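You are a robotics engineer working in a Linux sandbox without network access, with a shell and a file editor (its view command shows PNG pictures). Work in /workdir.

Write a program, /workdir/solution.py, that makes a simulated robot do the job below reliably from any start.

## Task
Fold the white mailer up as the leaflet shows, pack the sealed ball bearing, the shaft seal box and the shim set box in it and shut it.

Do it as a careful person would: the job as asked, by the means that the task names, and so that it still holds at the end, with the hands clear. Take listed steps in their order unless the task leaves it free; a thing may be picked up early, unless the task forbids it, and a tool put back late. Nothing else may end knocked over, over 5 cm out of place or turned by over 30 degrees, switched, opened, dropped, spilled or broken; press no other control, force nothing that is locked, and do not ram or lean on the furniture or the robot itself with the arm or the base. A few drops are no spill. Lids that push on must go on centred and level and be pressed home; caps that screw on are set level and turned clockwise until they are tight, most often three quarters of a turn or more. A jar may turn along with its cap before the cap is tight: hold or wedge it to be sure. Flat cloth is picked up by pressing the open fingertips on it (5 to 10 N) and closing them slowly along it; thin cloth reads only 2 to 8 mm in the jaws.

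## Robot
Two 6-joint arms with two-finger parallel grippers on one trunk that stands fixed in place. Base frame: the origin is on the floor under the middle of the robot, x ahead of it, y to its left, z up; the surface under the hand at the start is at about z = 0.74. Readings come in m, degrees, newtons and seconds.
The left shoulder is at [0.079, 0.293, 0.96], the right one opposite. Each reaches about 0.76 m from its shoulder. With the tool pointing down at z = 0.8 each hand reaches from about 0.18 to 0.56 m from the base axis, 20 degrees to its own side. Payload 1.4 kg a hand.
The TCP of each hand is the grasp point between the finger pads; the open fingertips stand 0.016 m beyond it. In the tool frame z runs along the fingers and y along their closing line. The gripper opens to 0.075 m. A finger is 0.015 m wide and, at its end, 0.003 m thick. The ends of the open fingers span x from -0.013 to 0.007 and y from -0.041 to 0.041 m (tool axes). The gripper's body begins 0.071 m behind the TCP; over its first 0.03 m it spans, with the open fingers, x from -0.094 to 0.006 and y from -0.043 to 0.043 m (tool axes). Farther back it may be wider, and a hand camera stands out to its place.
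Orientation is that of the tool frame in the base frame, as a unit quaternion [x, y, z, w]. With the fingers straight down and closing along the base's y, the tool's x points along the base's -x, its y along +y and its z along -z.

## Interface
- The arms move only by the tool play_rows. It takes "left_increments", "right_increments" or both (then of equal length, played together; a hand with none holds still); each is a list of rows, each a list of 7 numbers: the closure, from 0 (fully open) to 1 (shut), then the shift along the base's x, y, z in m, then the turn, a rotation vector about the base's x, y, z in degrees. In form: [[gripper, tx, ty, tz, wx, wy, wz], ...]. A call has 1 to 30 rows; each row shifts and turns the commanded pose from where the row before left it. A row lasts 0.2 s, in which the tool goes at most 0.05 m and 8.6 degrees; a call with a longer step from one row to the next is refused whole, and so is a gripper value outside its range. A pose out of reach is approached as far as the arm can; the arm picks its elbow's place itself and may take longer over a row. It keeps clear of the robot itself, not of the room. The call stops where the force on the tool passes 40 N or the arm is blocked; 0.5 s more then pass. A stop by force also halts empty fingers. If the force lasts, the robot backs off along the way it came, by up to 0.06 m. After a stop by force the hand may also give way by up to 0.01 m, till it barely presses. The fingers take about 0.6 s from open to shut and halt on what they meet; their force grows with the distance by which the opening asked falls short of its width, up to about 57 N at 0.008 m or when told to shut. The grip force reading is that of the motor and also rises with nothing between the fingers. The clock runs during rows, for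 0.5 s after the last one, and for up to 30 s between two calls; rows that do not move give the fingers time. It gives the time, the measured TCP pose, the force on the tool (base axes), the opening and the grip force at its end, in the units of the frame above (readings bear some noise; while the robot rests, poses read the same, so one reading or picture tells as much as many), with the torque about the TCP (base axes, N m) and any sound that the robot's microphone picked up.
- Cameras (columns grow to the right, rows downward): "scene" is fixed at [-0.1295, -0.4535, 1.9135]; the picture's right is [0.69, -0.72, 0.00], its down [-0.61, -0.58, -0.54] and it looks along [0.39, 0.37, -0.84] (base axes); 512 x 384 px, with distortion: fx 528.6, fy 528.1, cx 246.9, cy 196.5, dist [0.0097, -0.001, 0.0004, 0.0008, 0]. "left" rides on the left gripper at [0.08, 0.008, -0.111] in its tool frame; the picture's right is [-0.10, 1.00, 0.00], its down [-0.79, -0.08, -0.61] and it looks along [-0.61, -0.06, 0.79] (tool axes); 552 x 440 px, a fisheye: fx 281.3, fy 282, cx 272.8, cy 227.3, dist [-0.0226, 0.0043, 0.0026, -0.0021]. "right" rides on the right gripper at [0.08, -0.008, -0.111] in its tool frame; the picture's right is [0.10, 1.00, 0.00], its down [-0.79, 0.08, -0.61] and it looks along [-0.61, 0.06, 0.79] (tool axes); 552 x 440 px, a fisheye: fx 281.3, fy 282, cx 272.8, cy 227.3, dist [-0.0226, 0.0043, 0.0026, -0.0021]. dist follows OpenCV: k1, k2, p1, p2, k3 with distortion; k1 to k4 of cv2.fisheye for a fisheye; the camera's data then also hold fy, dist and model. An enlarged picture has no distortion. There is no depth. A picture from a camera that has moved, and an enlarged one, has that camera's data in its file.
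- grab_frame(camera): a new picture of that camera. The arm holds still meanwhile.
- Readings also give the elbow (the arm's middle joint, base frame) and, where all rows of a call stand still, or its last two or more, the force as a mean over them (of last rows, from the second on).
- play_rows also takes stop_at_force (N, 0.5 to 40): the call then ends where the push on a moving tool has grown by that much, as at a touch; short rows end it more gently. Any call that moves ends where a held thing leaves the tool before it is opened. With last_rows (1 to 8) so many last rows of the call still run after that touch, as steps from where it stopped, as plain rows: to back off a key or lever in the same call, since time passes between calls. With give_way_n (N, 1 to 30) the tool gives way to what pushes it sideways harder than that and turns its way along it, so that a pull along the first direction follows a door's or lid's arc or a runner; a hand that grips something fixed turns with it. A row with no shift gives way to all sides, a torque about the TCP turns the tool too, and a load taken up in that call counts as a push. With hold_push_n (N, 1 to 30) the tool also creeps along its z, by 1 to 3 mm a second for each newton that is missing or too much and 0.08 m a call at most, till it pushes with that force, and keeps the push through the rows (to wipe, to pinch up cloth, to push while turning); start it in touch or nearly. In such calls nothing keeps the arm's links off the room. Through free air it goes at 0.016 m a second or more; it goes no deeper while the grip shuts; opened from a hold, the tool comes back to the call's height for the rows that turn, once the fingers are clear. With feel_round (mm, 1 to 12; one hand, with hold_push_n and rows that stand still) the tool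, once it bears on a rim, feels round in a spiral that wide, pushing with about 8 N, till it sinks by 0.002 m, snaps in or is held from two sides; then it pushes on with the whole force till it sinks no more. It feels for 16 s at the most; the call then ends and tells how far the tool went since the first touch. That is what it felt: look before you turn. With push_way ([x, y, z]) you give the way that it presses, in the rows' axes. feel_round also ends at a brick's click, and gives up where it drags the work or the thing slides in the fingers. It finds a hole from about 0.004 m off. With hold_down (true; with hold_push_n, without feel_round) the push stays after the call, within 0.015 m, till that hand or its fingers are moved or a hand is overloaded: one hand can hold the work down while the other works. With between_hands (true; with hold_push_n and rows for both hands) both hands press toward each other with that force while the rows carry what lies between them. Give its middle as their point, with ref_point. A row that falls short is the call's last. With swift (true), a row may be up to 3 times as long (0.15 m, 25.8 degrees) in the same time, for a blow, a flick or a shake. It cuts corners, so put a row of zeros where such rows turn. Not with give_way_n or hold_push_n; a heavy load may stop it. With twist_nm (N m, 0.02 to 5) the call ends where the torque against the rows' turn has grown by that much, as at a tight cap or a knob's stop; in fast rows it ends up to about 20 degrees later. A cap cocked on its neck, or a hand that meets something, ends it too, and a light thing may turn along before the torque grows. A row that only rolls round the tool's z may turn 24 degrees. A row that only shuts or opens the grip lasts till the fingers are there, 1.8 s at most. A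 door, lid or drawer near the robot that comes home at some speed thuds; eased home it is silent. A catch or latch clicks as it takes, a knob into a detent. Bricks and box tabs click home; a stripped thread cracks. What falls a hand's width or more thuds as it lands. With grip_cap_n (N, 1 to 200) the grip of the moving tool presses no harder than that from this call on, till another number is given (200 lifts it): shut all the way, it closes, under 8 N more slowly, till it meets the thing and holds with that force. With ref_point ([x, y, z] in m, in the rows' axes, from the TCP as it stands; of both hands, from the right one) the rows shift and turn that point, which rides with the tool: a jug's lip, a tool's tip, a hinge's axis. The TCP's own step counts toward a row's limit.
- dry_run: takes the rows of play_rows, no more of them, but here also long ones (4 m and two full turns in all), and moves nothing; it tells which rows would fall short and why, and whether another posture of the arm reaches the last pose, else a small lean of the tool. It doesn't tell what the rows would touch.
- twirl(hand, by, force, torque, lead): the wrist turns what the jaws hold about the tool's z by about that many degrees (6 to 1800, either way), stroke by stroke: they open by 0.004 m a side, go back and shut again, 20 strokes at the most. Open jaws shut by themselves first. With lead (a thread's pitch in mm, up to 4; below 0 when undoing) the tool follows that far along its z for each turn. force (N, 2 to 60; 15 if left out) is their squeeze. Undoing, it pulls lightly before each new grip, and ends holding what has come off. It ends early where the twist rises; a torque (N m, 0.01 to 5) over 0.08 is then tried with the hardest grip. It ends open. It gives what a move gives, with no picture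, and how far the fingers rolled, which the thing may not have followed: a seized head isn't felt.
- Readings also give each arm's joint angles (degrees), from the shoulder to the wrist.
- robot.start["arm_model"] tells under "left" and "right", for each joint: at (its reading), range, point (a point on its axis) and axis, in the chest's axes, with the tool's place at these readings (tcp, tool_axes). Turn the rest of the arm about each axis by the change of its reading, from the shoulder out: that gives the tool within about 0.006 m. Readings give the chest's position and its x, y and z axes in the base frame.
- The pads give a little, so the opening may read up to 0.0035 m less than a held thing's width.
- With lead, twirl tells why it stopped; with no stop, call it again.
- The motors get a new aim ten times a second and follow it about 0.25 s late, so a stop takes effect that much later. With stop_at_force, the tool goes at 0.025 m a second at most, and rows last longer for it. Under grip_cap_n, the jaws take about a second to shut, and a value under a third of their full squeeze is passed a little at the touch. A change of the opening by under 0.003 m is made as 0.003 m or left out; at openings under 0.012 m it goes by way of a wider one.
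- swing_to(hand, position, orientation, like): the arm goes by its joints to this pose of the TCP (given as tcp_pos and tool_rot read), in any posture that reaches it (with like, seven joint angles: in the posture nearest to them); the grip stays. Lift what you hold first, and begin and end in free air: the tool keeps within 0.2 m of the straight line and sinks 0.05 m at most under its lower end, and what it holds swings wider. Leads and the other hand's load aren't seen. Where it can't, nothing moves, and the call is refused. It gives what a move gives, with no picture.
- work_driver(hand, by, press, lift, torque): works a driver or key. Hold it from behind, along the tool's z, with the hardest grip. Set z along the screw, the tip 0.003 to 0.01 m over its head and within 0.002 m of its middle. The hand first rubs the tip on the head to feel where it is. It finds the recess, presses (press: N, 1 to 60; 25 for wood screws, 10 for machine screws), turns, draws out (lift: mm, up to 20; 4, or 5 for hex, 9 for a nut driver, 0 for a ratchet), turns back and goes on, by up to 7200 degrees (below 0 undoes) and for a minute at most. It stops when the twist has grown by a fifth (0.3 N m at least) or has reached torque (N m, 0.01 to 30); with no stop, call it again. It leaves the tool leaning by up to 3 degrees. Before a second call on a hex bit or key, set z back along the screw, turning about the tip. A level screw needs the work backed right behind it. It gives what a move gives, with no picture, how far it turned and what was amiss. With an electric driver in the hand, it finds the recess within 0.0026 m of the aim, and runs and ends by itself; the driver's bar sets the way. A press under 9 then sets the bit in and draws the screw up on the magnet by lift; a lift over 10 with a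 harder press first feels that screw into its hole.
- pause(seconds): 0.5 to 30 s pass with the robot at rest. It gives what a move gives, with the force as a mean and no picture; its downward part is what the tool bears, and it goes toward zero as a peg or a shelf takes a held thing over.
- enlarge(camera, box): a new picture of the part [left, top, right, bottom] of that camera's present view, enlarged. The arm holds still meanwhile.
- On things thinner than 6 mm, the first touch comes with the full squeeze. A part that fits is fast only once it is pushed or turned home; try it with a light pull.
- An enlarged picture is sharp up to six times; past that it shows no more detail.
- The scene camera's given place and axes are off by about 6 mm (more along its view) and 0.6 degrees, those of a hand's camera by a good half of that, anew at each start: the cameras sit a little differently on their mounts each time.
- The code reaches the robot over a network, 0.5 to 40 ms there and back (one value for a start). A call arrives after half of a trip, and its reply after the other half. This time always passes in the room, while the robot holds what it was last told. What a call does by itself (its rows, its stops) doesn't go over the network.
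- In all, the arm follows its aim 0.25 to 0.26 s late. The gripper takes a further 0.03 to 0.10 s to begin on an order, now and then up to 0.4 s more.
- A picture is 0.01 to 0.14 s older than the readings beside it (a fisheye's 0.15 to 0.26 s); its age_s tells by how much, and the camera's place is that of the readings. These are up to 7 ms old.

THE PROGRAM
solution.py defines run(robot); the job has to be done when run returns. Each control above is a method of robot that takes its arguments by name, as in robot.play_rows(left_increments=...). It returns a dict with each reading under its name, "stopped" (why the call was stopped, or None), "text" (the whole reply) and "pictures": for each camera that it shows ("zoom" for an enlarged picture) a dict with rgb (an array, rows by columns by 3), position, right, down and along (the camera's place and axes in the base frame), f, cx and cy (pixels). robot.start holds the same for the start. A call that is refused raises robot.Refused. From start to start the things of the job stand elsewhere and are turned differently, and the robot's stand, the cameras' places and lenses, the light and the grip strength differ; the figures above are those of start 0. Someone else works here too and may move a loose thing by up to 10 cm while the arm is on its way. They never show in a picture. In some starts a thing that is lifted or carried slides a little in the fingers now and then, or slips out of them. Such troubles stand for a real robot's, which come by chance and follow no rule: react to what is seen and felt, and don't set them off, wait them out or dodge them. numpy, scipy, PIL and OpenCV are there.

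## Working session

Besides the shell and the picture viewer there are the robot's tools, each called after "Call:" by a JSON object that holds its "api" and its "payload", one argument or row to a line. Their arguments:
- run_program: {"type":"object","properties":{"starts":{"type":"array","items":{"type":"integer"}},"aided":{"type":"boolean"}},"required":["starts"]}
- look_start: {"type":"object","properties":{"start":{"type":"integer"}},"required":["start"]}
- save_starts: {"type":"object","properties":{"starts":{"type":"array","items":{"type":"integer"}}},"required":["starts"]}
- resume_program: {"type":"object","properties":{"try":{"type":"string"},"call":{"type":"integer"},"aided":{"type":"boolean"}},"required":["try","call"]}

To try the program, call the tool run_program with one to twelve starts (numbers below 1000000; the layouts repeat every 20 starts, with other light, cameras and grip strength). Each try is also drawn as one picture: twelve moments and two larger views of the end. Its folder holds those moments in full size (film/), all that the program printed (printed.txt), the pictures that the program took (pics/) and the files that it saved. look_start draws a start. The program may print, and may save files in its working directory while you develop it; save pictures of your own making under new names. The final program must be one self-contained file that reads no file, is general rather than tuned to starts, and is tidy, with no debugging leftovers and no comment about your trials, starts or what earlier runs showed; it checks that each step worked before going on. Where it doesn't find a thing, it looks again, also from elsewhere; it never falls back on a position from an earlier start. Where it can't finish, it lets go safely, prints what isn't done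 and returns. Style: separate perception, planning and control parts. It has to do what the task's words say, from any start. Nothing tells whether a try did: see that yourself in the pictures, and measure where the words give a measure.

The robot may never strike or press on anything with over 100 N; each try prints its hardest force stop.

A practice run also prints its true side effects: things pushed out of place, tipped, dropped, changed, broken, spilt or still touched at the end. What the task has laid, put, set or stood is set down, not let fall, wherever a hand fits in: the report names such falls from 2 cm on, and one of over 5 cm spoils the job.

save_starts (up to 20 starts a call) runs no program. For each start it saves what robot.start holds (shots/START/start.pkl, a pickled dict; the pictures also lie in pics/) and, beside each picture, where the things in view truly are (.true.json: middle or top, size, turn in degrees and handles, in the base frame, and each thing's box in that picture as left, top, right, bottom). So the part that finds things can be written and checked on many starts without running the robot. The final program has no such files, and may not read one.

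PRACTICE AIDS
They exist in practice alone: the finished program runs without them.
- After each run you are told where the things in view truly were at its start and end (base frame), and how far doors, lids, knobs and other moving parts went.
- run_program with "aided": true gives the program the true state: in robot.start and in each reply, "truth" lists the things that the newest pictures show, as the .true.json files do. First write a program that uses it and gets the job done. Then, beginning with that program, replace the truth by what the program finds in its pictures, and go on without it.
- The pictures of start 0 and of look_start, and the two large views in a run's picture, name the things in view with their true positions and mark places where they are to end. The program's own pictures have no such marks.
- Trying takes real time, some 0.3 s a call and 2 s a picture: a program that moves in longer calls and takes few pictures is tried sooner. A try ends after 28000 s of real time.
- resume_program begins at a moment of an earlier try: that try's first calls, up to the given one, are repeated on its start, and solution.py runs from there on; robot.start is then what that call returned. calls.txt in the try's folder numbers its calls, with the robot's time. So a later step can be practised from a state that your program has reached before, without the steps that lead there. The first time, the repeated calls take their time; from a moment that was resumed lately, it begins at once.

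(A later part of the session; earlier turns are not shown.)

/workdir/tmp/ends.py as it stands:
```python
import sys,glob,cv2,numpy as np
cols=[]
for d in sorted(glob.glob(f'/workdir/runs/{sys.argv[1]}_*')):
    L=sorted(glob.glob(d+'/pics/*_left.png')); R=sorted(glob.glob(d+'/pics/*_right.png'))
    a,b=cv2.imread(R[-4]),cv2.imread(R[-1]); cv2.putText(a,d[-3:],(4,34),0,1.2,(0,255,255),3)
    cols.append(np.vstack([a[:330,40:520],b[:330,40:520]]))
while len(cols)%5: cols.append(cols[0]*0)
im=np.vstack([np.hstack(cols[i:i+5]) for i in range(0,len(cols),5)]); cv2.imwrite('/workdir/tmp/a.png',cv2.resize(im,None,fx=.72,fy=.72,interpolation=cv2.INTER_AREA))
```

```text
truly, parts that move: white mailer front wall turns from 90 (shut) to 0 (open) degrees: 0 at the start, 0 to 146.6 on the way, 89.2 at the end; white mailer right inner wall turns from 90 (shut) to 0 (open) degrees: 0 at the start, -1.2 to 99 on the way, 89 at the end; white mailer right wall top turns from 90 (shut) to 0 (open) degrees: 0 at the start, -0.2 to 99.6 on the way, 90.3 at the end; white mailer left front ear turns from 90 (shut) to 0 (open) degrees: -0 at the start, -27.9 to 152 on the way, 89.5 at the end; white mailer left outer wall turns from 90 (shut) to 0 (open) degrees: 0 at the start, -6.8 to 90.5 on the way, 89.6 at the end; white mailer right back ear turns from 90 (shut) to 0 (open) degrees: 0 at the start, -27.1 to 150.8 on the way, 89.6 at the end; white mailer right outer wall turns from 90 (shut) to 0 (open) degrees: 0 at the start, -5.5 to 90.4 on the way, 89.6 at the end; white mailer back wall turns from 90 (shut) to 0 (open) degrees: -0 at the start, -0 to 146.2 on the way, 91.2 at the end
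The mailer is packed and shut.

start 125: the program ran to its end; ended at 934 s after 478 calls; force stops 1, the hardest at 77 N; side effects: none; picture: runs/078_start125/film.png
truly, at the start (base frame, m): white mailer middle [0.351, -0.009, 0.741], turned -100.0 degrees; sealed ball bearing middle [0.501, 0.242, 0.75], turned 137.0 degrees; white mailer inside top [0.355, -0.01, 0.743], turned -100.0 degrees; shaft seal box middle [0.364, -0.31, 0.749], turned -55.0 degrees; shim set box middle [0.567, -0.254, 0.748], turned -25.0 degrees; white mailer right wall top middle [0.322, -0.171, 0.741], turned to 0.0 degrees (shut 90.0, open 0.0); white mailer right inner wall middle [0.315, -0.205, 0.741], turned to 0.0 degrees (shut 90.0, open 0.0); white mailer right outer wall middle [0.328, -0.137, 0.741], turned to 0.0 degrees (shut 90.0, open 0.0); white mailer left front ear middle [0.283, 0.128, 0.741], turned to -0.0 degrees (shut 90.0, open 0.0); white mailer left outer wall middle [0.375, 0.119, 0.741], turned to 0.0 degrees (shut 90.0, open 0.0); white mailer right back ear middle [0.419, -0.146, 0.741], turned to 0.0 degrees (shut 90.0, open 0.0); white mailer left wall top middle [0.381, 0.153, 0.741], turned to 0.0 degrees (shut 90.0, open 0.0); white mailer front wall middle [0.26, 0.008, 0.741], turned to 0.0 degrees (shut 90.0, open 0.0); white mailer left inner wall middle [0.387, 0.187, 0.741], turned to 0.0 degrees (shut 90.0, open 0.0); white mailer right front ear middle [0.239, -0.113, 0.741], turned to -0.0 degrees (shut 90.0, open 0.0); white mailer left back ear middle [0.464, 0.095, 0.741], turned to 0.0 degrees (shut 90.0, open 0.0)
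truly, at the end (base frame, m): head bolt middle [0.345, 0.42, 0.769], turned 90.0 degrees; head bolt middle [0.395, 0.42, 0.769], turned 90.0 degrees; head bolt middle [0.445, 0.42, 0.769], turned 90.0 degrees; head bolt middle [0.495, 0.42, 0.769], turned 90.0 degrees; white mailer right wall top middle [0.366, -0.101, 0.805], turned to 82.2 degrees (shut 90.0, open 0.0); head bolt middle [0.545, 0.42, 0.769], turned 90.0 degrees; twin-port head middle [0.37, 0.55, 0.762], turned -90.0 degrees; white mailer left wall top middle [0.383, 0.088, 0.804], turned to 93.2 degrees (shut 90.0, open 0.0); white mailer right outer wall middle [0.365, -0.105, 0.773], turned to 89.6 degrees (shut 90.0, open 0.0); white mailer right inner wall middle [0.366, -0.097, 0.774], turned to 97.1 degrees (shut 90.0, open 0.0); white mailer left outer wall middle [0.384, 0.092, 0.773], turned to 89.6 degrees (shut 90.0, open 0.0); white mailer left lid wing middle [0.383, 0.081, 0.779], turned to 89.0 degrees (shut 90.0, open 0.0); white mailer left inner wall middle [0.383, 0.085, 0.773], turned to 86.1 degrees (shut 90.0, open 0.0); valve plate middle [0.525, 0.55, 0.749], turned -90.0 degrees; white mailer lid middle [0.375, -0.007, 0.802], turned to 90.9 degrees (shut 90.0, open 0.0); white mailer front wall middle [0.313, -0.001, 0.773], turned to 89.2 degrees (shut 90.0, open 0.0)
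truly, parts that move: white mailer right wall top turns from 90 (shut) to 0 (open) degrees: 0 at the start, -0.1 to 98.5 on the way, 82.2 at the end; white mailer right inner wall turns from 90 (shut) to 0 (open) degrees: 0 at the start, -1.6 to 107.7 on the way, 97.1 at the end; white mailer right outer wall turns from 90 (shut) to 0 (open) degrees: 0 at the start, -0.2 to 90.4 on the way, 89.6 at the end; white mailer left front ear turns from 90 (shut) to 0 (open) degrees: -0 at the start, -30.3 to 152.3 on the way, 89.5 at the end; white mailer left outer wall turns from 90 (shut) to 0 (open) degrees: 0 at the start, -6.2 to 90.4 on the way, 89.6 at the end; white mailer right back ear turns from 90 (shut) to 0 (open) degrees: 0 at the start, -33.6 to 151.2 on the way, 89.5 at the end; white mailer left wall top turns from 90 (shut) to 0 (open) degrees: 0 at the start, -0.2 to 95.4 on the way, 93.2 at the end; white mailer front wall turns from 90 (shut) to 0 (open) degrees: 0 at the start, 0 to 147.7 on the way, 89.2 at the end
The mailer is packed and shut.

start 126: the program ran to its end; ended at 910 s after 455 calls; force stops 0; side effects: none; picture: runs/078_start126/film.png
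truly, at the start (base frame, m): white mailer middle [0.361, -0.029, 0.741], turned -75.0 degrees; sealed ball bearing middle [0.508, 0.228, 0.75], turned -120.0 degrees; white mailer inside top [0.364, -0.028, 0.743], turned -75.0 degrees; shaft seal box middle [0.62, -0.307, 0.749], turned -147.0 degrees; shim set box middle [0.408, -0.376, 0.748], turned 144.0 degrees; white mailer left front ear middle [0.241, 0.066, 0.741], turned to -0.0 degrees (shut 90.0, open 0.0); white mailer left outer wall middle [0.328, 0.096, 0.741], turned to 0.0 degrees (shut 90.0, open 0.0); white mailer left wall top middle [0.319, 0.13, 0.741], turned to 0.0 degrees (shut 90.0, open 0.0); white mailer front wall middle [0.271, -0.053, 0.741], turned to 0.0 degrees (shut 90.0, open 0.0); white mailer left inner wall middle [0.31, 0.163, 0.741], turned to 0.0 degrees (shut 90.0, open 0.0); white mailer right front ear middle [0.303, -0.171, 0.741], turned to -0.0 degrees (shut 90.0, open 0.0); white mailer left back ear middle [0.418, 0.112, 0.741], turned to 0.0 degrees (shut 90.0, open 0.0); white mailer right outer wall middle [0.393, -0.155, 0.741], turned to 0.0 degrees (shut 90.0, open 0.0); white mailer right wall top middle [0.402, -0.189, 0.741], turned to 0.0 degrees (shut 90.0, open 0.0); white mailer back wall middle [0.451, -0.006, 0.741], turned to -0.0 degrees (shut 90.0, open 0.0); white mailer right inner wall middle [0.411, -0.222, 0.741], turned to 0.0 degrees (shut 90.0, open 0.0)
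truly, at the end (base frame, m): head bolt middle [0.345, 0.37, 0.769], turned 90.0 degrees; head bolt middle [0.395, 0.37, 0.769], turned 90.0 degrees; head bolt middle [0.445, 0.37, 0.769], turned 90.0 degrees; head bolt middle [0.495, 0.37, 0.769], turned 90.0 degrees; twin-port head middle [0.37, 0.5, 0.762], turned -90.0 degrees; white mailer right wall top middle [0.359, -0.098, 0.805], turned to 90.4 degrees (shut 90.0, open 0.0); white mailer left wall top middle [0.376, 0.091, 0.804], turned to 92.2 degrees (shut 90.0, open 0.0); white mailer right outer wall middle [0.359, -0.102, 0.773], turned to 89.6 degrees (shut 90.0, open 0.0); white mailer left outer wall middle [0.376, 0.095, 0.773], turned to 89.6 degrees (shut 90.0, open 0.0); white mailer right lid wing middle [0.36, -0.091, 0.779], turned to 89.1 degrees (shut 90.0, open 0.0); white mailer right inner wall middle [0.359, -0.095, 0.773], turned to 88.9 degrees (shut 90.0, open 0.0); white mailer left lid wing middle [0.375, 0.083, 0.779], turned to 89.0 degrees (shut 90.0, open 0.0); white mailer left inner wall middle [0.375, 0.087, 0.773], turned to 87.2 degrees (shut 90.0, open 0.0); valve plate middle [0.525, 0.5, 0.749], turned -90.0 degrees; white mailer lid middle [0.368, -0.004, 0.802], turned to 91.0 degrees (shut 90.0, open 0.0); white mailer front wall middle [0.306, 0.002, 0.773], turned to 89.2 degrees (shut 90.0, open 0.0)
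truly, parts that move: white mailer left front ear turns from 90 (shut) to 0 (open) degrees: -0 at the start, -30 to 152 on the way, 89.5 at the end; white mailer left outer wall turns from 90 (shut) to 0 (open) degrees: 0 at the start, -3.9 to 90.4 on the way, 89.6 at the end; white mailer left wall top turns from 90 (shut) to 0 (open) degrees: 0 at the start, -0.2 to 93.2 on the way, 92.2 at the end; white mailer front wall turns from 90 (shut) to 0 (open) degrees: 0 at the start, 0 to 147.7 on the way, 89.2 at the end; white mailer left inner wall turns from 90 (shut) to 0 (open) degrees: 0 at the start, 0 to 107.7 on the way, 87.2 at the end; white mailer right front ear turns from 90 (shut) to 0 (open) degrees: -0 at the start, -30 to 151.5 on the way, 89.5 at the end; white mailer left back ear turns from 90 (shut) to 0 (open) degrees: 0 at the start, -29.9 to 150.5 on the way, 89.6 at the end; white mailer right outer wall turns from 90 (shut) to 0 (open) degrees: 0 at the start, -0.9 to 90.4 on the way, 89.6 at the end
The mailer is packed and shut.

start 127: the program ran to its end; ended at 985 s after 506 calls; force stops 0; side effects: none; picture: runs/078_start127/film.png
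truly, at the start (base frame, m): white mailer middle [0.388, -0.117, 0.741], turned -69.0 degrees; sealed ball bearing middle [0.595, 0.195, 0.75], turned -72.0 degrees; white mailer inside top [0.391, -0.115, 0.743], turned -69.0 degrees; shaft seal box middle [0.611, -0.249, 0.749], turned -142.0 degrees; shim set box middle [0.545, -0.355, 0.748], turned 13.0 degrees; white mailer left inner wall middle [0.315, 0.068, 0.741], turned to 0.0 degrees (shut 90.0, open 0.0); white mailer left wall top middle [0.327, 0.036, 0.741], turned to 0.0 degrees (shut 90.0, open 0.0); white mailer left outer wall middle [0.34, 0.004, 0.741], turned to 0.0 degrees (shut 90.0, open 0.0); white mailer right front ear middle [0.347, -0.264, 0.741], turned to -0.0 degrees (shut 90.0, open 0.0); white mailer left back ear middle [0.428, 0.031, 0.741], turned to 0.0 degrees (shut 90.0, open 0.0); white mailer front wall middle [0.301, -0.151, 0.741], turned to 0.0 degrees (shut 90.0, open 0.0); white mailer left front ear middle [0.258, -0.037, 0.741], turned to -0.0 degrees (shut 90.0, open 0.0); white mailer right outer wall middle [0.435, -0.238, 0.741], turned to 0.0 degrees (shut 90.0, open 0.0); white mailer right wall top middle [0.448, -0.27, 0.741], turned to 0.0 degrees (shut 90.0, open 0.0); white mailer right inner wall middle [0.461, -0.302, 0.741], turned to 0.0 degrees (shut 90.0, open 0.0); white mailer left lid wing middle [0.52, 0.054, 0.741], turned to 0.0 degrees (shut 90.0, open 0.0)
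truly, at the end (base frame, m): head bolt middle [0.395, 0.42, 0.769], turned 90.0 degrees; head bolt middle [0.445, 0.42, 0.769], turned 90.0 degrees; white mailer right wall top middle [0.363, -0.097, 0.804], turned to 91.2 degrees (shut 90.0, open 0.0); white mailer left wall top middle [0.377, 0.093, 0.805], turned to 89.0 degrees (shut 90.0, open 0.0); twin-port head middle [0.42, 0.55, 0.762], turned -90.0 degrees; white mailer right outer wall middle [0.362, -0.1, 0.773], turned to 89.6 degrees (shut 90.0, open 0.0); white mailer right inner wall middle [0.363, -0.093, 0.773], turned to 88.2 degrees (shut 90.0, open 0.0); white mailer left outer wall middle [0.377, 0.096, 0.773], turned to 89.6 degrees (shut 90.0, open 0.0); white mailer left inner wall middle [0.377, 0.089, 0.774], turned to 90.4 degrees (shut 90.0, open 0.0); white mailer left lid wing middle [0.377, 0.085, 0.779], turned to 89.1 degrees (shut 90.0, open 0.0); white mailer lid middle [0.37, -0.002, 0.802], turned to 91.0 degrees (shut 90.0, open 0.0); white mailer front wall middle [0.308, 0.003, 0.773], turned to 89.2 degrees (shut 90.0, open 0.0); white mailer back wall middle [0.43, -0.007, 0.773], turned to 91.2 degrees (shut 90.0, open 0.0)
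truly, parts that move: white mailer left inner wall turns from 90 (shut) to 0 (open) degrees: 0 at the start, 0 to 110.2 on the way, 90.4 at the end; white mailer left wall top turns from 90 (shut) to 0 (open) degrees: 0 at the start, -0.2 to 93.5 on the way, 89 at the end; white mailer left outer wall turns from 90 (shut) to 0 (open) degrees: 0 at the start, -1.9 to 90.4 on the way, 89.6 at the end; white mailer right front ear turns from 90 (shut) to 0 (open) degrees: -0 at the start, -27.9 to 152 on the way, 89.5 at the end; white mailer left back ear turns from 90 (shut) to 0 (open) degrees: 0 at the start, -27.9 to 151.3 on the way, 89.6 at the end; white mailer front wall turns from 90 (shut) to 0 (open) degrees: 0 at the start, 0 to 147.2 on the way, 89.2 at the end; white mailer left front ear turns from 90 (shut) to 0 (open) degrees: -0 at the start, -27.9 to 152.5 on the way, 89.5 at the end; white mailer right outer wall turns from 90 (shut) to 0 (open) degrees: 0 at the start, -1.5 to 90.4 on the way, 89.6 at the end
The mailer is packed and shut.

start 128: the program ran to its end; ended at 993 s after 518 calls; force stops 0; side effects: none; picture: runs/078_start128/film.png
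truly, at the start (base frame, m): white mailer middle [0.28, 0.051, 0.741], turned -77.0 degrees; sealed ball bearing middle [0.479, 0.262, 0.75], turned -164.0 degrees; white mailer inside top [0.284, 0.052, 0.743], turned -77.0 degrees; shaft seal box middle [0.55, -0.162, 0.749], turned -28.0 degrees; shim set box middle [0.415, -0.313, 0.748], turned -22.0 degrees; white mailer right wall top middle [0.316, -0.109, 0.741], turned to 0.0 degrees (shut 90.0, open 0.0); white mailer right inner wall middle [0.324, -0.143, 0.741], turned to 0.0 degrees (shut 90.0, open 0.0); white mailer right outer wall middle [0.309, -0.075, 0.741], turned to 0.0 degrees (shut 90.0, open 0.0); white mailer left back ear middle [0.343, 0.191, 0.741], turned to 0.0 degrees (shut 90.0, open 0.0); white mailer back wall middle [0.371, 0.072, 0.741], turned to -0.0 degrees (shut 90.0, open 0.0); white mailer left outer wall middle [0.252, 0.178, 0.741], turned to 0.0 degrees (shut 90.0, open 0.0); white mailer right front ear middle [0.218, -0.088, 0.741], turned to -0.0 degrees (shut 90.0, open 0.0); white mailer left wall top middle [0.244, 0.212, 0.741], turned to 0.0 degrees (shut 90.0, open 0.0); white mailer right back ear middle [0.396, -0.048, 0.741], turned to 0.0 degrees (shut 90.0, open 0.0); white mailer left inner wall middle [0.236, 0.246, 0.741], turned to 0.0 degrees (shut 90.0, open 0.0); white mailer left front ear middle [0.164, 0.151, 0.741], turned to -0.0 degrees (shut 90.0, open 0.0)
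truly, at the end (base frame, m): head bolt middle [0.295, 0.47, 0.769], turned 90.0 degrees; head bolt middle [0.345, 0.47, 0.769], turned 90.0 degrees; head bolt middle [0.395, 0.47, 0.769], turned 90.0 degrees; head bolt middle [0.445, 0.47, 0.769], turned 90.0 degrees; head bolt middle [0.495, 0.47, 0.769], turned 90.0 degrees; white mailer right wall top middle [0.348, -0.096, 0.804], turned to 90.6 degrees (shut 90.0, open 0.0); white mailer left wall top middle [0.358, 0.094, 0.804], turned to 93.7 degrees (shut 90.0, open 0.0); white mailer right outer wall middle [0.348, -0.1, 0.773], turned to 89.6 degrees (shut 90.0, open 0.0); white mailer left outer wall middle [0.358, 0.097, 0.773], turned to 89.6 degrees (shut 90.0, open 0.0); white mailer right inner wall middle [0.349, -0.093, 0.773], turned to 88.7 degrees (shut 90.0, open 0.0); white mailer left lid wing middle [0.357, 0.086, 0.779], turned to 89.0 degrees (shut 90.0, open 0.0); white mailer left inner wall middle [0.357, 0.09, 0.773], turned to 85.6 degrees (shut 90.0, open 0.0); twin-port head middle [0.32, 0.6, 0.762], turned -90.0 degrees; valve plate middle [0.475, 0.6, 0.749], turned -90.0 degrees; white mailer lid middle [0.353, -0.001, 0.802], turned to 91.0 degrees (shut 90.0, open 0.0); white mailer front wall middle [0.291, 0.002, 0.773], turned to 89.2 degrees (shut 90.0, open 0.0)
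truly, parts that move: white mailer right wall top turns from 90 (shut) to 0 (open) degrees: 0 at the start, -0.2 to 98.7 on the way, 90.6 at the end; white mailer right inner wall turns from 90 (shut) to 0 (open) degrees: 0 at the start, -1.6 to 99.9 on the way, 88.7 at the end; white mailer right outer wall turns from 90 (shut) to 0 (open) degrees: 0 at the start, -2.5 to 90.4 on the way, 89.6 at the end; white mailer left back ear turns from 90 (shut) to 0 (open) degrees: 0 at the start, -32.2 to 152.3 on the way, 89.6 at the end; white mailer back wall turns from 90 (shut) to 0 (open) degrees: -0 at the start, -0 to 149.1 on the way, 91.2 at the end; white mailer left outer wall turns from 90 (shut) to 0 (open) degrees: 0 at the start, -0.7 to 89.8 on the way, 89.6 at the end; white mailer right front ear turns from 90 (shut) to 0 (open) degrees: -0 at the start, -38.9 to 151.9 on the way, 89.5 at the end; white mailer left wall top turns from 90 (shut) to 0 (open) degrees: 0 at the start, -0.2 to 97.4 on the way, 93.7 at the end
The mailer is packed and shut.

start 129: the program ran to its end; ended at 956 s after 500 calls; force stops 1, the hardest at 40 N; side effects: none; picture: runs/078_start129/film.png
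truly, at the start (base frame, m): white mailer middle [0.321, 0.035, 0.741], turned -93.0 degrees; sealed ball bearing middle [0.525, 0.222, 0.75], turned -56.0 degrees; white mailer inside top [0.325, 0.035, 0.743], turned -93.0 degrees; shaft seal box middle [0.441, -0.243, 0.749], turned -121.0 degrees; shim set box middle [0.575, -0.214, 0.748], turned -51.0 degrees; white mailer left outer wall middle [0.328, 0.165, 0.741], turned to 0.0 degrees (shut 90.0, open 0.0); white mailer right inner wall middle [0.31, -0.163, 0.741], turned to 0.0 degrees (shut 90.0, open 0.0); white mailer left wall top middle [0.33, 0.2, 0.741], turned to 0.0 degrees (shut 90.0, open 0.0); white mailer left back ear middle [0.419, 0.153, 0.741], turned to 0.0 degrees (shut 90.0, open 0.0); white mailer right wall top middle [0.312, -0.129, 0.741], turned to 0.0 degrees (shut 90.0, open 0.0); white mailer left inner wall middle [0.332, 0.234, 0.741], turned to 0.0 degrees (shut 90.0, open 0.0); white mailer right outer wall middle [0.314, -0.094, 0.741], turned to 0.0 degrees (shut 90.0, open 0.0); white mailer right back ear middle [0.406, -0.092, 0.741], turned to 0.0 degrees (shut 90.0, open 0.0); white mailer left front ear middle [0.236, 0.163, 0.741], turned to -0.0 degrees (shut 90.0, open 0.0); white mailer back wall middle [0.414, 0.03, 0.741], turned to -0.0 degrees (shut 90.0, open 0.0); white mailer left lid wing middle [0.512, 0.136, 0.741], turned to 0.0 degrees (shut 90.0, open 0.0)
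truly, at the end (base frame, m): head bolt middle [0.345, 0.47, 0.769], turned 90.0 degrees; head bolt middle [0.395, 0.47, 0.769], turned 90.0 degrees; head bolt middle [0.445, 0.47, 0.769], turned 90.0 degrees; white mailer right wall top middle [0.354, -0.093, 0.805], turned to 90.4 degrees (shut 90.0, open 0.0); white mailer left wall top middle [0.372, 0.096, 0.804], turned to 94.3 degrees (shut 90.0, open 0.0); white mailer right outer wall middle [0.354, -0.097, 0.773], turned to 89.6 degrees (shut 90.0, open 0.0); white mailer left outer wall middle [0.373, 0.1, 0.773], turned to 89.6 degrees (shut 90.0, open 0.0); head bolt middle [0.545, 0.47, 0.769], turned 90.0 degrees; white mailer right inner wall middle [0.355, -0.089, 0.773], turned to 89.0 degrees (shut 90.0, open 0.0); white mailer left lid wing middle [0.372, 0.089, 0.779], turned to 89.0 degrees (shut 90.0, open 0.0); white mailer left inner wall middle [0.372, 0.093, 0.773], turned to 85.0 degrees (shut 90.0, open 0.0); twin-port head middle [0.37, 0.6, 0.762], turned -90.0 degrees; white mailer lid middle [0.364, 0.002, 0.802], turned to 91.0 degrees (shut 90.0, open 0.0); white mailer front wall middle [0.302, 0.007, 0.773], turned to 89.2 degrees (shut 90.0, open 0.0); white mailer back wall middle [0.424, -0.004, 0.773], turned to 91.2 degrees (shut 90.0, open 0.0)
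truly, parts that move: white mailer left outer wall turns from 90 (shut) to 0 (open) degrees: 0 at the start, -3.7 to 90.4 on the way, 89.6 at the end; white mailer right inner wall turns from 90 (shut) to 0 (open) degrees: 0 at the start, -1.6 to 100.1 on the way, 89 at the end; white mailer left wall top turns from 90 (shut) to 0 (open) degrees: 0 at the start, -0.2 to 97.5 on the way, 94.3 at the end; white mailer left back ear turns from 90 (shut) to 0 (open) degrees: 0 at the start, -28.4 to 150.2 on the way, 89.6 at the end; white mailer right wall top turns from 90 (shut) to 0 (open) degrees: 0 at the start, -0.1 to 98.7 on the way, 90.4 at the end; white mailer left inner wall turns from 90 (shut) to 0 (open) degrees: 0 at the start, 0 to 102.7 on the way, 85 at the end; white mailer right outer wall turns from 90 (shut) to 0 (open) degrees: 0 at the start, -0.5 to 90.4 on the way, 89.6 at the end; white mailer right back ear turns from 90 (shut) to 0 (open) degrees: 0 at the start, -28.4 to 150.4 on the way, 89.6 at the end
The mailer is packed and shut.

start 130: the program ran to its end; ended at 1029 s after 525 calls; force stops 0; side effects: none; picture: runs/078_start130/film.png
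truly, at the start (base frame, m): white mailer middle [0.319, -0.076, 0.741], turned -93.0 degrees; sealed ball bearing middle [0.527, 0.22, 0.75], turned 76.0 degrees; white mailer inside top [0.323, -0.076, 0.743], turned -93.0 degrees; shaft seal box middle [0.612, -0.308, 0.749], turned -89.0 degrees; shim set box middle [0.439, -0.317, 0.748], turned -53.0 degrees; white mailer left outer wall middle [0.326, 0.054, 0.741], turned to 0.0 degrees (shut 90.0, open 0.0); white mailer left wall top middle [0.328, 0.089, 0.741], turned to 0.0 degrees (shut 90.0, open 0.0); white mailer left inner wall middle [0.33, 0.123, 0.741], turned to 0.0 degrees (shut 90.0, open 0.0); white mailer left front ear middle [0.234, 0.051, 0.741], turned to -0.0 degrees (shut 90.0, open 0.0); white mailer left back ear middle [0.417, 0.042, 0.741], turned to 0.0 degrees (shut 90.0, open 0.0); white mailer right wall top middle [0.311, -0.24, 0.741], turned to 0.0 degrees (shut 90.0, open 0.0); white mailer right inner wall middle [0.309, -0.274, 0.741], turned to 0.0 degrees (shut 90.0, open 0.0); white mailer right outer wall middle [0.313, -0.205, 0.741], turned to 0.0 degrees (shut 90.0, open 0.0); white mailer right back ear middle [0.405, -0.202, 0.741], turned to 0.0 degrees (shut 90.0, open 0.0); white mailer right front ear middle [0.222, -0.193, 0.741], turned to -0.0 degrees (shut 90.0, open 0.0); white mailer front wall middle [0.227, -0.071, 0.741], turned to 0.0 degrees (shut 90.0, open 0.0)
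truly, at the end (base frame, m): head bolt middle [0.345, 0.42, 0.769], turned 90.0 degrees; head bolt middle [0.395, 0.42, 0.769], turned 90.0 degrees; head bolt middle [0.445, 0.42, 0.769], turned 90.0 degrees; twin-port head middle [0.37, 0.55, 0.762], turned -90.0 degrees; white mailer right wall top middle [0.354, -0.096, 0.805], turned to 89.5 degrees (shut 90.0, open 0.0); white mailer left wall top middle [0.372, 0.094, 0.804], turned to 90.9 degrees (shut 90.0, open 0.0); head bolt middle [0.545, 0.42, 0.769], turned 90.0 degrees; white mailer right outer wall middle [0.354, -0.099, 0.773], turned to 89.6 degrees (shut 90.0, open 0.0); white mailer left outer wall middle [0.373, 0.097, 0.773], turned to 89.6 degrees (shut 90.0, open 0.0); white mailer right inner wall middle [0.354, -0.092, 0.774], turned to 89.9 degrees (shut 90.0, open 0.0); white mailer left lid wing middle [0.372, 0.086, 0.779], turned to 89.0 degrees (shut 90.0, open 0.0); white mailer left inner wall middle [0.372, 0.09, 0.773], turned to 88.5 degrees (shut 90.0, open 0.0); valve plate middle [0.525, 0.55, 0.749], turned -90.0 degrees; white mailer lid middle [0.364, -0.001, 0.802], turned to 90.8 degrees (shut 90.0, open 0.0); white mailer front wall middle [0.302, 0.005, 0.773], turned to 89.2 degrees (shut 90.0, open 0.0); white mailer tuck flap middle [0.305, 0.005, 0.772], turned to 88.8 degrees (shut 90.0, open 0.0)
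truly, parts that move: white mailer left outer wall turns from 90 (shut) to 0 (open) degrees: 0 at the start, -8.2 to 91.3 on the way, 89.6 at the end; white mailer left wall top turns from 90 (shut) to 0 (open) degrees: 0 at the start, -0.2 to 92 on the way, 90.9 at the end; white mailer left inner wall turns from 90 (shut) to 0 (open) degrees: 0 at the start, 0 to 111.1 on the way, 88.5 at the end; white mailer left front ear turns from 90 (shut) to 0 (open) degrees: -0 at the start, -24.8 to 152.8 on the way, 89.5 at the end; white mailer left back ear turns from 90 (shut) to 0 (open) degrees: 0 at the start, -26.4 to 148.2 on the way, 89.6 at the end; white mailer right wall top turns from 90 (shut) to 0 (open) degrees: 0 at the start, -0.2 to 98.7 on the way, 89.5 at the end; white mailer right inner wall turns from 90 (shut) to 0 (open) degrees: 0 at the start, -1.5 to 109.5 on the way, 89.9 at the end; white mailer right outer wall turns from 90 (shut) to 0 (open) degrees: 0 at the start, -8 to 90.4 on the way, 89.6 at the end
The mailer is packed and shut.

start 131: the program ran to its end; ended at 928 s after 480 calls; force stops 0; side effects: none; picture: runs/078_start131/film.png
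truly, at the start (base frame, m): white mailer middle [0.331, -0.001, 0.741], turned -90.0 degrees; sealed ball bearing middle [0.477, 0.334, 0.75], turned -121.0 degrees; white mailer inside top [0.335, -0.001, 0.743], turned -90.0 degrees; shaft seal box middle [0.584, -0.193, 0.749], turned -78.0 degrees; shim set box middle [0.42, -0.291, 0.748], turned 17.0 degrees; white mailer left outer wall middle [0.331, 0.129, 0.741], turned to 0.0 degrees (shut 90.0, open 0.0); white mailer left wall top middle [0.331, 0.164, 0.741], turned to 0.0 degrees (shut 90.0, open 0.0); white mailer right outer wall middle [0.331, -0.131, 0.741], turned to 0.0 degrees (shut 90.0, open 0.0); white mailer right wall top middle [0.331, -0.166, 0.741], turned to 0.0 degrees (shut 90.0, open 0.0); white mailer left inner wall middle [0.331, 0.198, 0.741], turned to 0.0 degrees (shut 90.0, open 0.0); white mailer left front ear middle [0.24, 0.122, 0.741], turned to -0.0 degrees (shut 90.0, open 0.0); white mailer right front ear middle [0.239, -0.123, 0.741], turned to -0.0 degrees (shut 90.0, open 0.0); white mailer right inner wall middle [0.331, -0.2, 0.741], turned to 0.0 degrees (shut 90.0, open 0.0); white mailer right back ear middle [0.423, -0.123, 0.741], turned to 0.0 degrees (shut 90.0, open 0.0); white mailer left back ear middle [0.423, 0.121, 0.741], turned to 0.0 degrees (shut 90.0, open 0.0); white mailer front wall middle [0.238, -0.001, 0.741], turned to 0.0 degrees (shut 90.0, open 0.0)
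truly, at the end (base frame, m): head bolt middle [0.345, 0.47, 0.769], turned 90.0 degrees; head bolt middle [0.295, 0.47, 0.769], turned 90.0 degrees; head bolt middle [0.395, 0.47, 0.769], turned 90.0 degrees; head bolt middle [0.445, 0.47, 0.769], turned 90.0 degrees; head bolt middle [0.495, 0.47, 0.769], turned 90.0 degrees; white mailer right wall top middle [0.359, -0.102, 0.805], turned to 89.8 degrees (shut 90.0, open 0.0); white mailer left wall top middle [0.377, 0.087, 0.804], turned to 94.2 degrees (shut 90.0, open 0.0); white mailer right outer wall middle [0.359, -0.106, 0.773], turned to 89.6 degrees (shut 90.0, open 0.0); white mailer right inner wall middle [0.36, -0.098, 0.774], turned to 89.6 degrees (shut 90.0, open 0.0); white mailer left outer wall middle [0.377, 0.091, 0.773], turned to 89.6 degrees (shut 90.0, open 0.0); white mailer left lid wing middle [0.376, 0.08, 0.779], turned to 89.0 degrees (shut 90.0, open 0.0); white mailer left inner wall middle [0.376, 0.084, 0.773], turned to 85.1 degrees (shut 90.0, open 0.0); twin-port head middle [0.32, 0.6, 0.762], turned -90.0 degrees; valve plate middle [0.475, 0.6, 0.749], turned -90.0 degrees; white mailer lid middle [0.368, -0.007, 0.802], turned to 91.0 degrees (shut 90.0, open 0.0); white mailer front wall middle [0.306, -0.002, 0.773], turned to 89.2 degrees (shut 90.0, open 0.0)
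truly, parts that move: white mailer left outer wall turns from 90 (shut) to 0 (open) degrees: 0 at the start, -5.8 to 89.8 on the way, 89.6 at the end; white mailer left wall top turns from 90 (shut) to 0 (open) degrees: 0 at the start, -0.2 to 97.2 on the way, 94.2 at the end; white mailer right outer wall turns from 90 (shut) to 0 (open) degrees: 0 at the start, -3.9 to 90.4 on the way, 89.6 at the end; white mailer right wall top turns from 90 (shut) to 0 (open) degrees: 0 at the start, -0.2 to 98.6 on the way, 89.8 at the end; white mailer left inner wall turns from 90 (shut) to 0 (open) degrees: 0 at the start, 0 to 102.7 on the way, 85.1 at the end; white mailer left front ear turns from 90 (shut) to 0 (open) degrees: -0 at the start, -32.6 to 152 on the way, 89.5 at the end; white mailer right front ear turns from 90 (shut) to 0 (open) degrees: -0 at the start, -32.6 to 151.7 on the way, 89.5 at the end; white mailer right inner wall turns from 90 (shut) to 0 (open) degrees: 0 at the start, -1.6 to 99.7 on the way, 89.6 at the end
The mailer is packed and shut.

start 132: the program ran to its end; ended at 997 s after 516 calls; force stops 0; side effects: none; picture: runs/078_start132/film.png
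truly, at the start (base frame, m): white mailer middle [0.332, -0.022, 0.741], turned -111.0 degrees; sealed ball bearing middle [0.532, 0.173, 0.75], turned 154.0 degrees; white mailer inside top [0.336, -0.023, 0.743], turned -111.0 degrees; shaft seal box middle [0.5, -0.274, 0.749], turned -165.0 degrees; shim set box middle [0.411, -0.342, 0.748], turned 40.0 degrees; white mailer right inner wall middle [0.261, -0.208, 0.741], turned to 0.0 degrees (shut 90.0, open 0.0); white mailer front wall middle [0.245, 0.011, 0.741], turned to 0.0 degrees (shut 90.0, open 0.0); white mailer right wall top middle [0.273, -0.176, 0.741], turned to 0.0 degrees (shut 90.0, open 0.0); white mailer left front ear middle [0.29, 0.125, 0.741], turned to -0.0 degrees (shut 90.0, open 0.0); white mailer right back ear middle [0.374, -0.169, 0.741], turned to 0.0 degrees (shut 90.0, open 0.0); white mailer right outer wall middle [0.286, -0.143, 0.741], turned to 0.0 degrees (shut 90.0, open 0.0); white mailer left outer wall middle [0.378, 0.1, 0.741], turned to 0.0 degrees (shut 90.0, open 0.0); white mailer left wall top middle [0.39, 0.132, 0.741], turned to 0.0 degrees (shut 90.0, open 0.0); white mailer right front ear middle [0.203, -0.104, 0.741], turned to -0.0 degrees (shut 90.0, open 0.0); white mailer right lid wing middle [0.466, -0.191, 0.741], turned to 0.0 degrees (shut 90.0, open 0.0); white mailer left inner wall middle [0.403, 0.164, 0.741], turned to 0.0 degrees (shut 90.0, open 0.0)
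truly, at the end (base frame, m): head bolt middle [0.345, 0.42, 0.769], turned 90.0 degrees; head bolt middle [0.395, 0.42, 0.769], turned 90.0 degrees; twin-port head middle [0.37, 0.55, 0.762], turned -90.0 degrees; white mailer left wall top middle [0.364, 0.097, 0.805], turned to 88.7 degrees (shut 90.0, open 0.0); white mailer right wall top middle [0.352, -0.093, 0.804], turned to 90.7 degrees (shut 90.0, open 0.0); white mailer left outer wall middle [0.364, 0.1, 0.773], turned to 89.6 degrees (shut 90.0, open 0.0); white mailer right outer wall middle [0.352, -0.097, 0.773], turned to 89.6 degrees (shut 90.0, open 0.0); white mailer left inner wall middle [0.363, 0.093, 0.774], turned to 90.6 degrees (shut 90.0, open 0.0); white mailer left lid wing middle [0.363, 0.089, 0.779], turned to 89.1 degrees (shut 90.0, open 0.0); white mailer right inner wall middle [0.352, -0.09, 0.773], turned to 88.6 degrees (shut 90.0, open 0.0); white mailer lid middle [0.358, 0.002, 0.802], turned to 91.0 degrees (shut 90.0, open 0.0); white mailer front wall middle [0.296, 0.005, 0.773], turned to 89.2 degrees (shut 90.0, open 0.0); white mailer tuck flap middle [0.299, 0.005, 0.772], turned to 88.6 degrees (shut 90.0, open 0.0); white mailer back wall middle [0.418, -0.002, 0.773], turned to 91.2 degrees (shut 90.0, open 0.0)
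truly, parts that move: white mailer right inner wall turns from 90 (shut) to 0 (open) degrees: 0 at the start, -0.5 to 99.9 on the way, 88.6 at the end; white mailer front wall turns from 90 (shut) to 0 (open) degrees: 0 at the start, 0 to 147.1 on the way, 89.2 at the end; white mailer right wall top turns from 90 (shut) to 0 (open) degrees: 0 at the start, -0.1 to 98.7 on the way, 90.7 at the end; white mailer left front ear turns from 90 (shut) to 0 (open) degrees: -0 at the start, -27.9 to 151.8 on the way, 89.5 at the end; white mailer right back ear turns from 90 (shut) to 0 (open) degrees: 0 at the start, -32.9 to 151.5 on the way, 89.5 at the end; white mailer right outer wall turns from 90 (shut) to 0 (open) degrees: 0 at the start, -9.2 to 90.4 on the way, 89.6 at the end; white mailer left outer wall turns from 90 (shut) to 0 (open) degrees: 0 at the start, -1.2 to 90.5 on the way, 89.6 at the end; white mailer left wall top turns from 90 (shut) to 0 (open) degrees: 0 at the start, -0.2 to 94.7 on the way, 88.7 at the end
The mailer is packed and shut.

start 133: the program ran to its end; ended at 997 s after 504 calls; force stops 0; side effects: none; picture: runs/078_start133/film.png
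truly, at the start (base frame, m): white mailer middle [0.401, 0.063, 0.741], turned -73.0 degrees; sealed ball bearing middle [0.425, 0.316, 0.75], turned -162.0 degrees; white mailer inside top [0.405, 0.064, 0.743], turned -73.0 degrees; shaft seal box middle [0.578, -0.134, 0.749], turned -63.0 degrees; shim set box middle [0.527, -0.282, 0.748], turned -116.0 degrees; white mailer right front ear middle [0.349, -0.081, 0.741], turned to -0.0 degrees (shut 90.0, open 0.0); white mailer right outer wall middle [0.439, -0.061, 0.741], turned to 0.0 degrees (shut 90.0, open 0.0); white mailer right wall top middle [0.449, -0.095, 0.741], turned to 0.0 degrees (shut 90.0, open 0.0); white mailer right inner wall middle [0.459, -0.128, 0.741], turned to 0.0 degrees (shut 90.0, open 0.0); white mailer front wall middle [0.313, 0.036, 0.741], turned to 0.0 degrees (shut 90.0, open 0.0); white mailer left front ear middle [0.278, 0.154, 0.741], turned to -0.0 degrees (shut 90.0, open 0.0); white mailer left outer wall middle [0.364, 0.187, 0.741], turned to 0.0 degrees (shut 90.0, open 0.0); white mailer left wall top middle [0.354, 0.221, 0.741], turned to 0.0 degrees (shut 90.0, open 0.0); white mailer right back ear middle [0.524, -0.028, 0.741], turned to 0.0 degrees (shut 90.0, open 0.0); white mailer left inner wall middle [0.344, 0.254, 0.741], turned to 0.0 degrees (shut 90.0, open 0.0); white mailer back wall middle [0.491, 0.09, 0.741], turned to -0.0 degrees (shut 90.0, open 0.0)
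truly, at the end (base frame, m): head bolt middle [0.395, 0.47, 0.769], turned 90.0 degrees; head bolt middle [0.445, 0.47, 0.769], turned 90.0 degrees; white mailer left wall top middle [0.374, 0.096, 0.804], turned to 93.8 degrees (shut 90.0, open 0.0); white mailer right wall top middle [0.361, -0.094, 0.804], turned to 93.5 degrees (shut 90.0, open 0.0); head bolt middle [0.545, 0.47, 0.769], turned 90.0 degrees; white mailer right outer wall middle [0.361, -0.097, 0.773], turned to 89.6 degrees (shut 90.0, open 0.0); white mailer left outer wall middle [0.374, 0.1, 0.773], turned to 89.6 degrees (shut 90.0, open 0.0); white mailer left lid wing middle [0.373, 0.089, 0.779], turned to 89.0 degrees (shut 90.0, open 0.0); white mailer left inner wall middle [0.373, 0.093, 0.773], turned to 85.5 degrees (shut 90.0, open 0.0); white mailer right inner wall middle [0.361, -0.09, 0.773], turned to 85.8 degrees (shut 90.0, open 0.0); twin-port head middle [0.42, 0.6, 0.762], turned -90.0 degrees; head bolt middle [0.595, 0.47, 0.769], turned 90.0 degrees; white mailer lid middle [0.368, 0.001, 0.802], turned to 91.0 degrees (shut 90.0, open 0.0); white mailer front wall middle [0.305, 0.005, 0.773], turned to 89.2 degrees (shut 90.0, open 0.0); white mailer back wall middle [0.428, -0.003, 0.773], turned to 91.2 degrees (shut 90.0, open 0.0); valve plate middle [0.575, 0.6, 0.749], turned -90.0 degrees
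truly, parts that move: white mailer right front ear turns from 90 (shut) to 0 (open) degrees: -0 at the start, -27.9 to 152 on the way, 89.5 at the end; white mailer right outer wall turns from 90 (shut) to 0 (open) degrees: 0 at the start, -2.9 to 90.4 on the way, 89.6 at the end; white mailer right wall top turns from 90 (shut) to 0 (open) degrees: 0 at the start, -0.2 to 98.6 on the way, 93.5 at the end; white mailer right inner wall turns from 90 (shut) to 0 (open) degrees: 0 at the start, -1.6 to 111 on the way, 85.8 at the end; white mailer front wall turns from 90 (shut) to 0 (open) degrees: 0 at the start, 0 to 146.9 on the way, 89.2 at the end; white mailer left front ear turns from 90 (shut) to 0 (open) degrees: -0 at the start, -27.9 to 151.5 on the way, 89.5 at the end; white mailer left outer wall turns from 90 (shut) to 0 (open) degrees: 0 at the start, -0.3 to 90.4 on the way, 89.6 at the end; white mailer left wall top turns from 90 (shut) to 0 (open) degrees: 0 at the start, -0.1 to 94.9 on the way, 93.8 at the end
The mailer is packed and shut.
```

```bash
cd /workdir && python3 tmp/ends.py 078 && grep -v -E "play_rows$|grab_frame$|pause$" runs/078_start12[359]/calls.txt runs/076_start103/calls.txt | cut -c1-110; ls runs/078_start125/pics/*.png | xargs -n1 basename | sed 's/.png//;s/_left/L/;s/_right/R/' | tr '\n' ' '; ls runs/078_start125/film
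```

```text
runs/078_start123/calls.txt:127 217.7 s swing_to
runs/078_start123/calls.txt:239 452.1 s swing_to
runs/078_start123/calls.txt:241 457.6 s swing_to
runs/078_start123/calls.txt:297 560.2 s swing_to
runs/078_start123/calls.txt:299 565.7 s swing_to
runs/078_start123/calls.txt:360 682.2 s swing_to
runs/078_start123/calls.txt:363 686.5 s swing_to
runs/078_start123/calls.txt:500 970.7 s swing_to
runs/078_start123/calls.txt:501 971.5 s swing_to
runs/078_start125/calls.txt:239 439.2 s swing_to
runs/078_start125/calls.txt:241 444.4 s swing_to
runs/078_start125/calls.txt:297 550.7 s swing_to
runs/078_start125/calls.txt:299 556.0 s swing_to
runs/078_start129/calls.txt:142 233.5 s swing_to
runs/078_start129/calls.txt:143 234.3 s swing_to
runs/078_start129/calls.txt:264 473.3 s swing_to
runs/078_start129/calls.txt:266 478.6 s swing_to
runs/076_start103/calls.txt:140 238.7 s swing_to
runs/076_start103/calls.txt:141 239.5 s swing_to
runs/076_start103/calls.txt:152 264.6 s swing_to
runs/076_start103/calls.txt:273 505.0 s swing_to
runs/076_start103/calls.txt:275 510.5 s swing_to
000L 000R 000_scene 002L 003R 005L 006R 009L 010R 013L 014R 016L 017R 020L 021R 023L 024R 027L 028R 032R 035R 042R 046R 049L 050R 060L 061R 087L 088R 118L 119R 127L 128R 140L 141R 164L 165R 198L 199R 231L 232R 246L 247R 286L 287R 299L 300R 315L 316R 348L 349R 354R 361R 363R 370R 373R 376L 377R 380R 382R 389R 393R 395L 396R 402L 404L 410L 414L 416L 417R 426L 427R 438L 439R 452L 453R 466L 467R 478L 479R 491L 492R 526L 527R 529L 530R 00_0s.png
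01_42s.png
02_81s.png
03_104s.png
04_148s.png
05_212s.png
06_298s.png
07_414s.png
08_583s.png
09_685s.png
10_807s.png
11_934s.png
```

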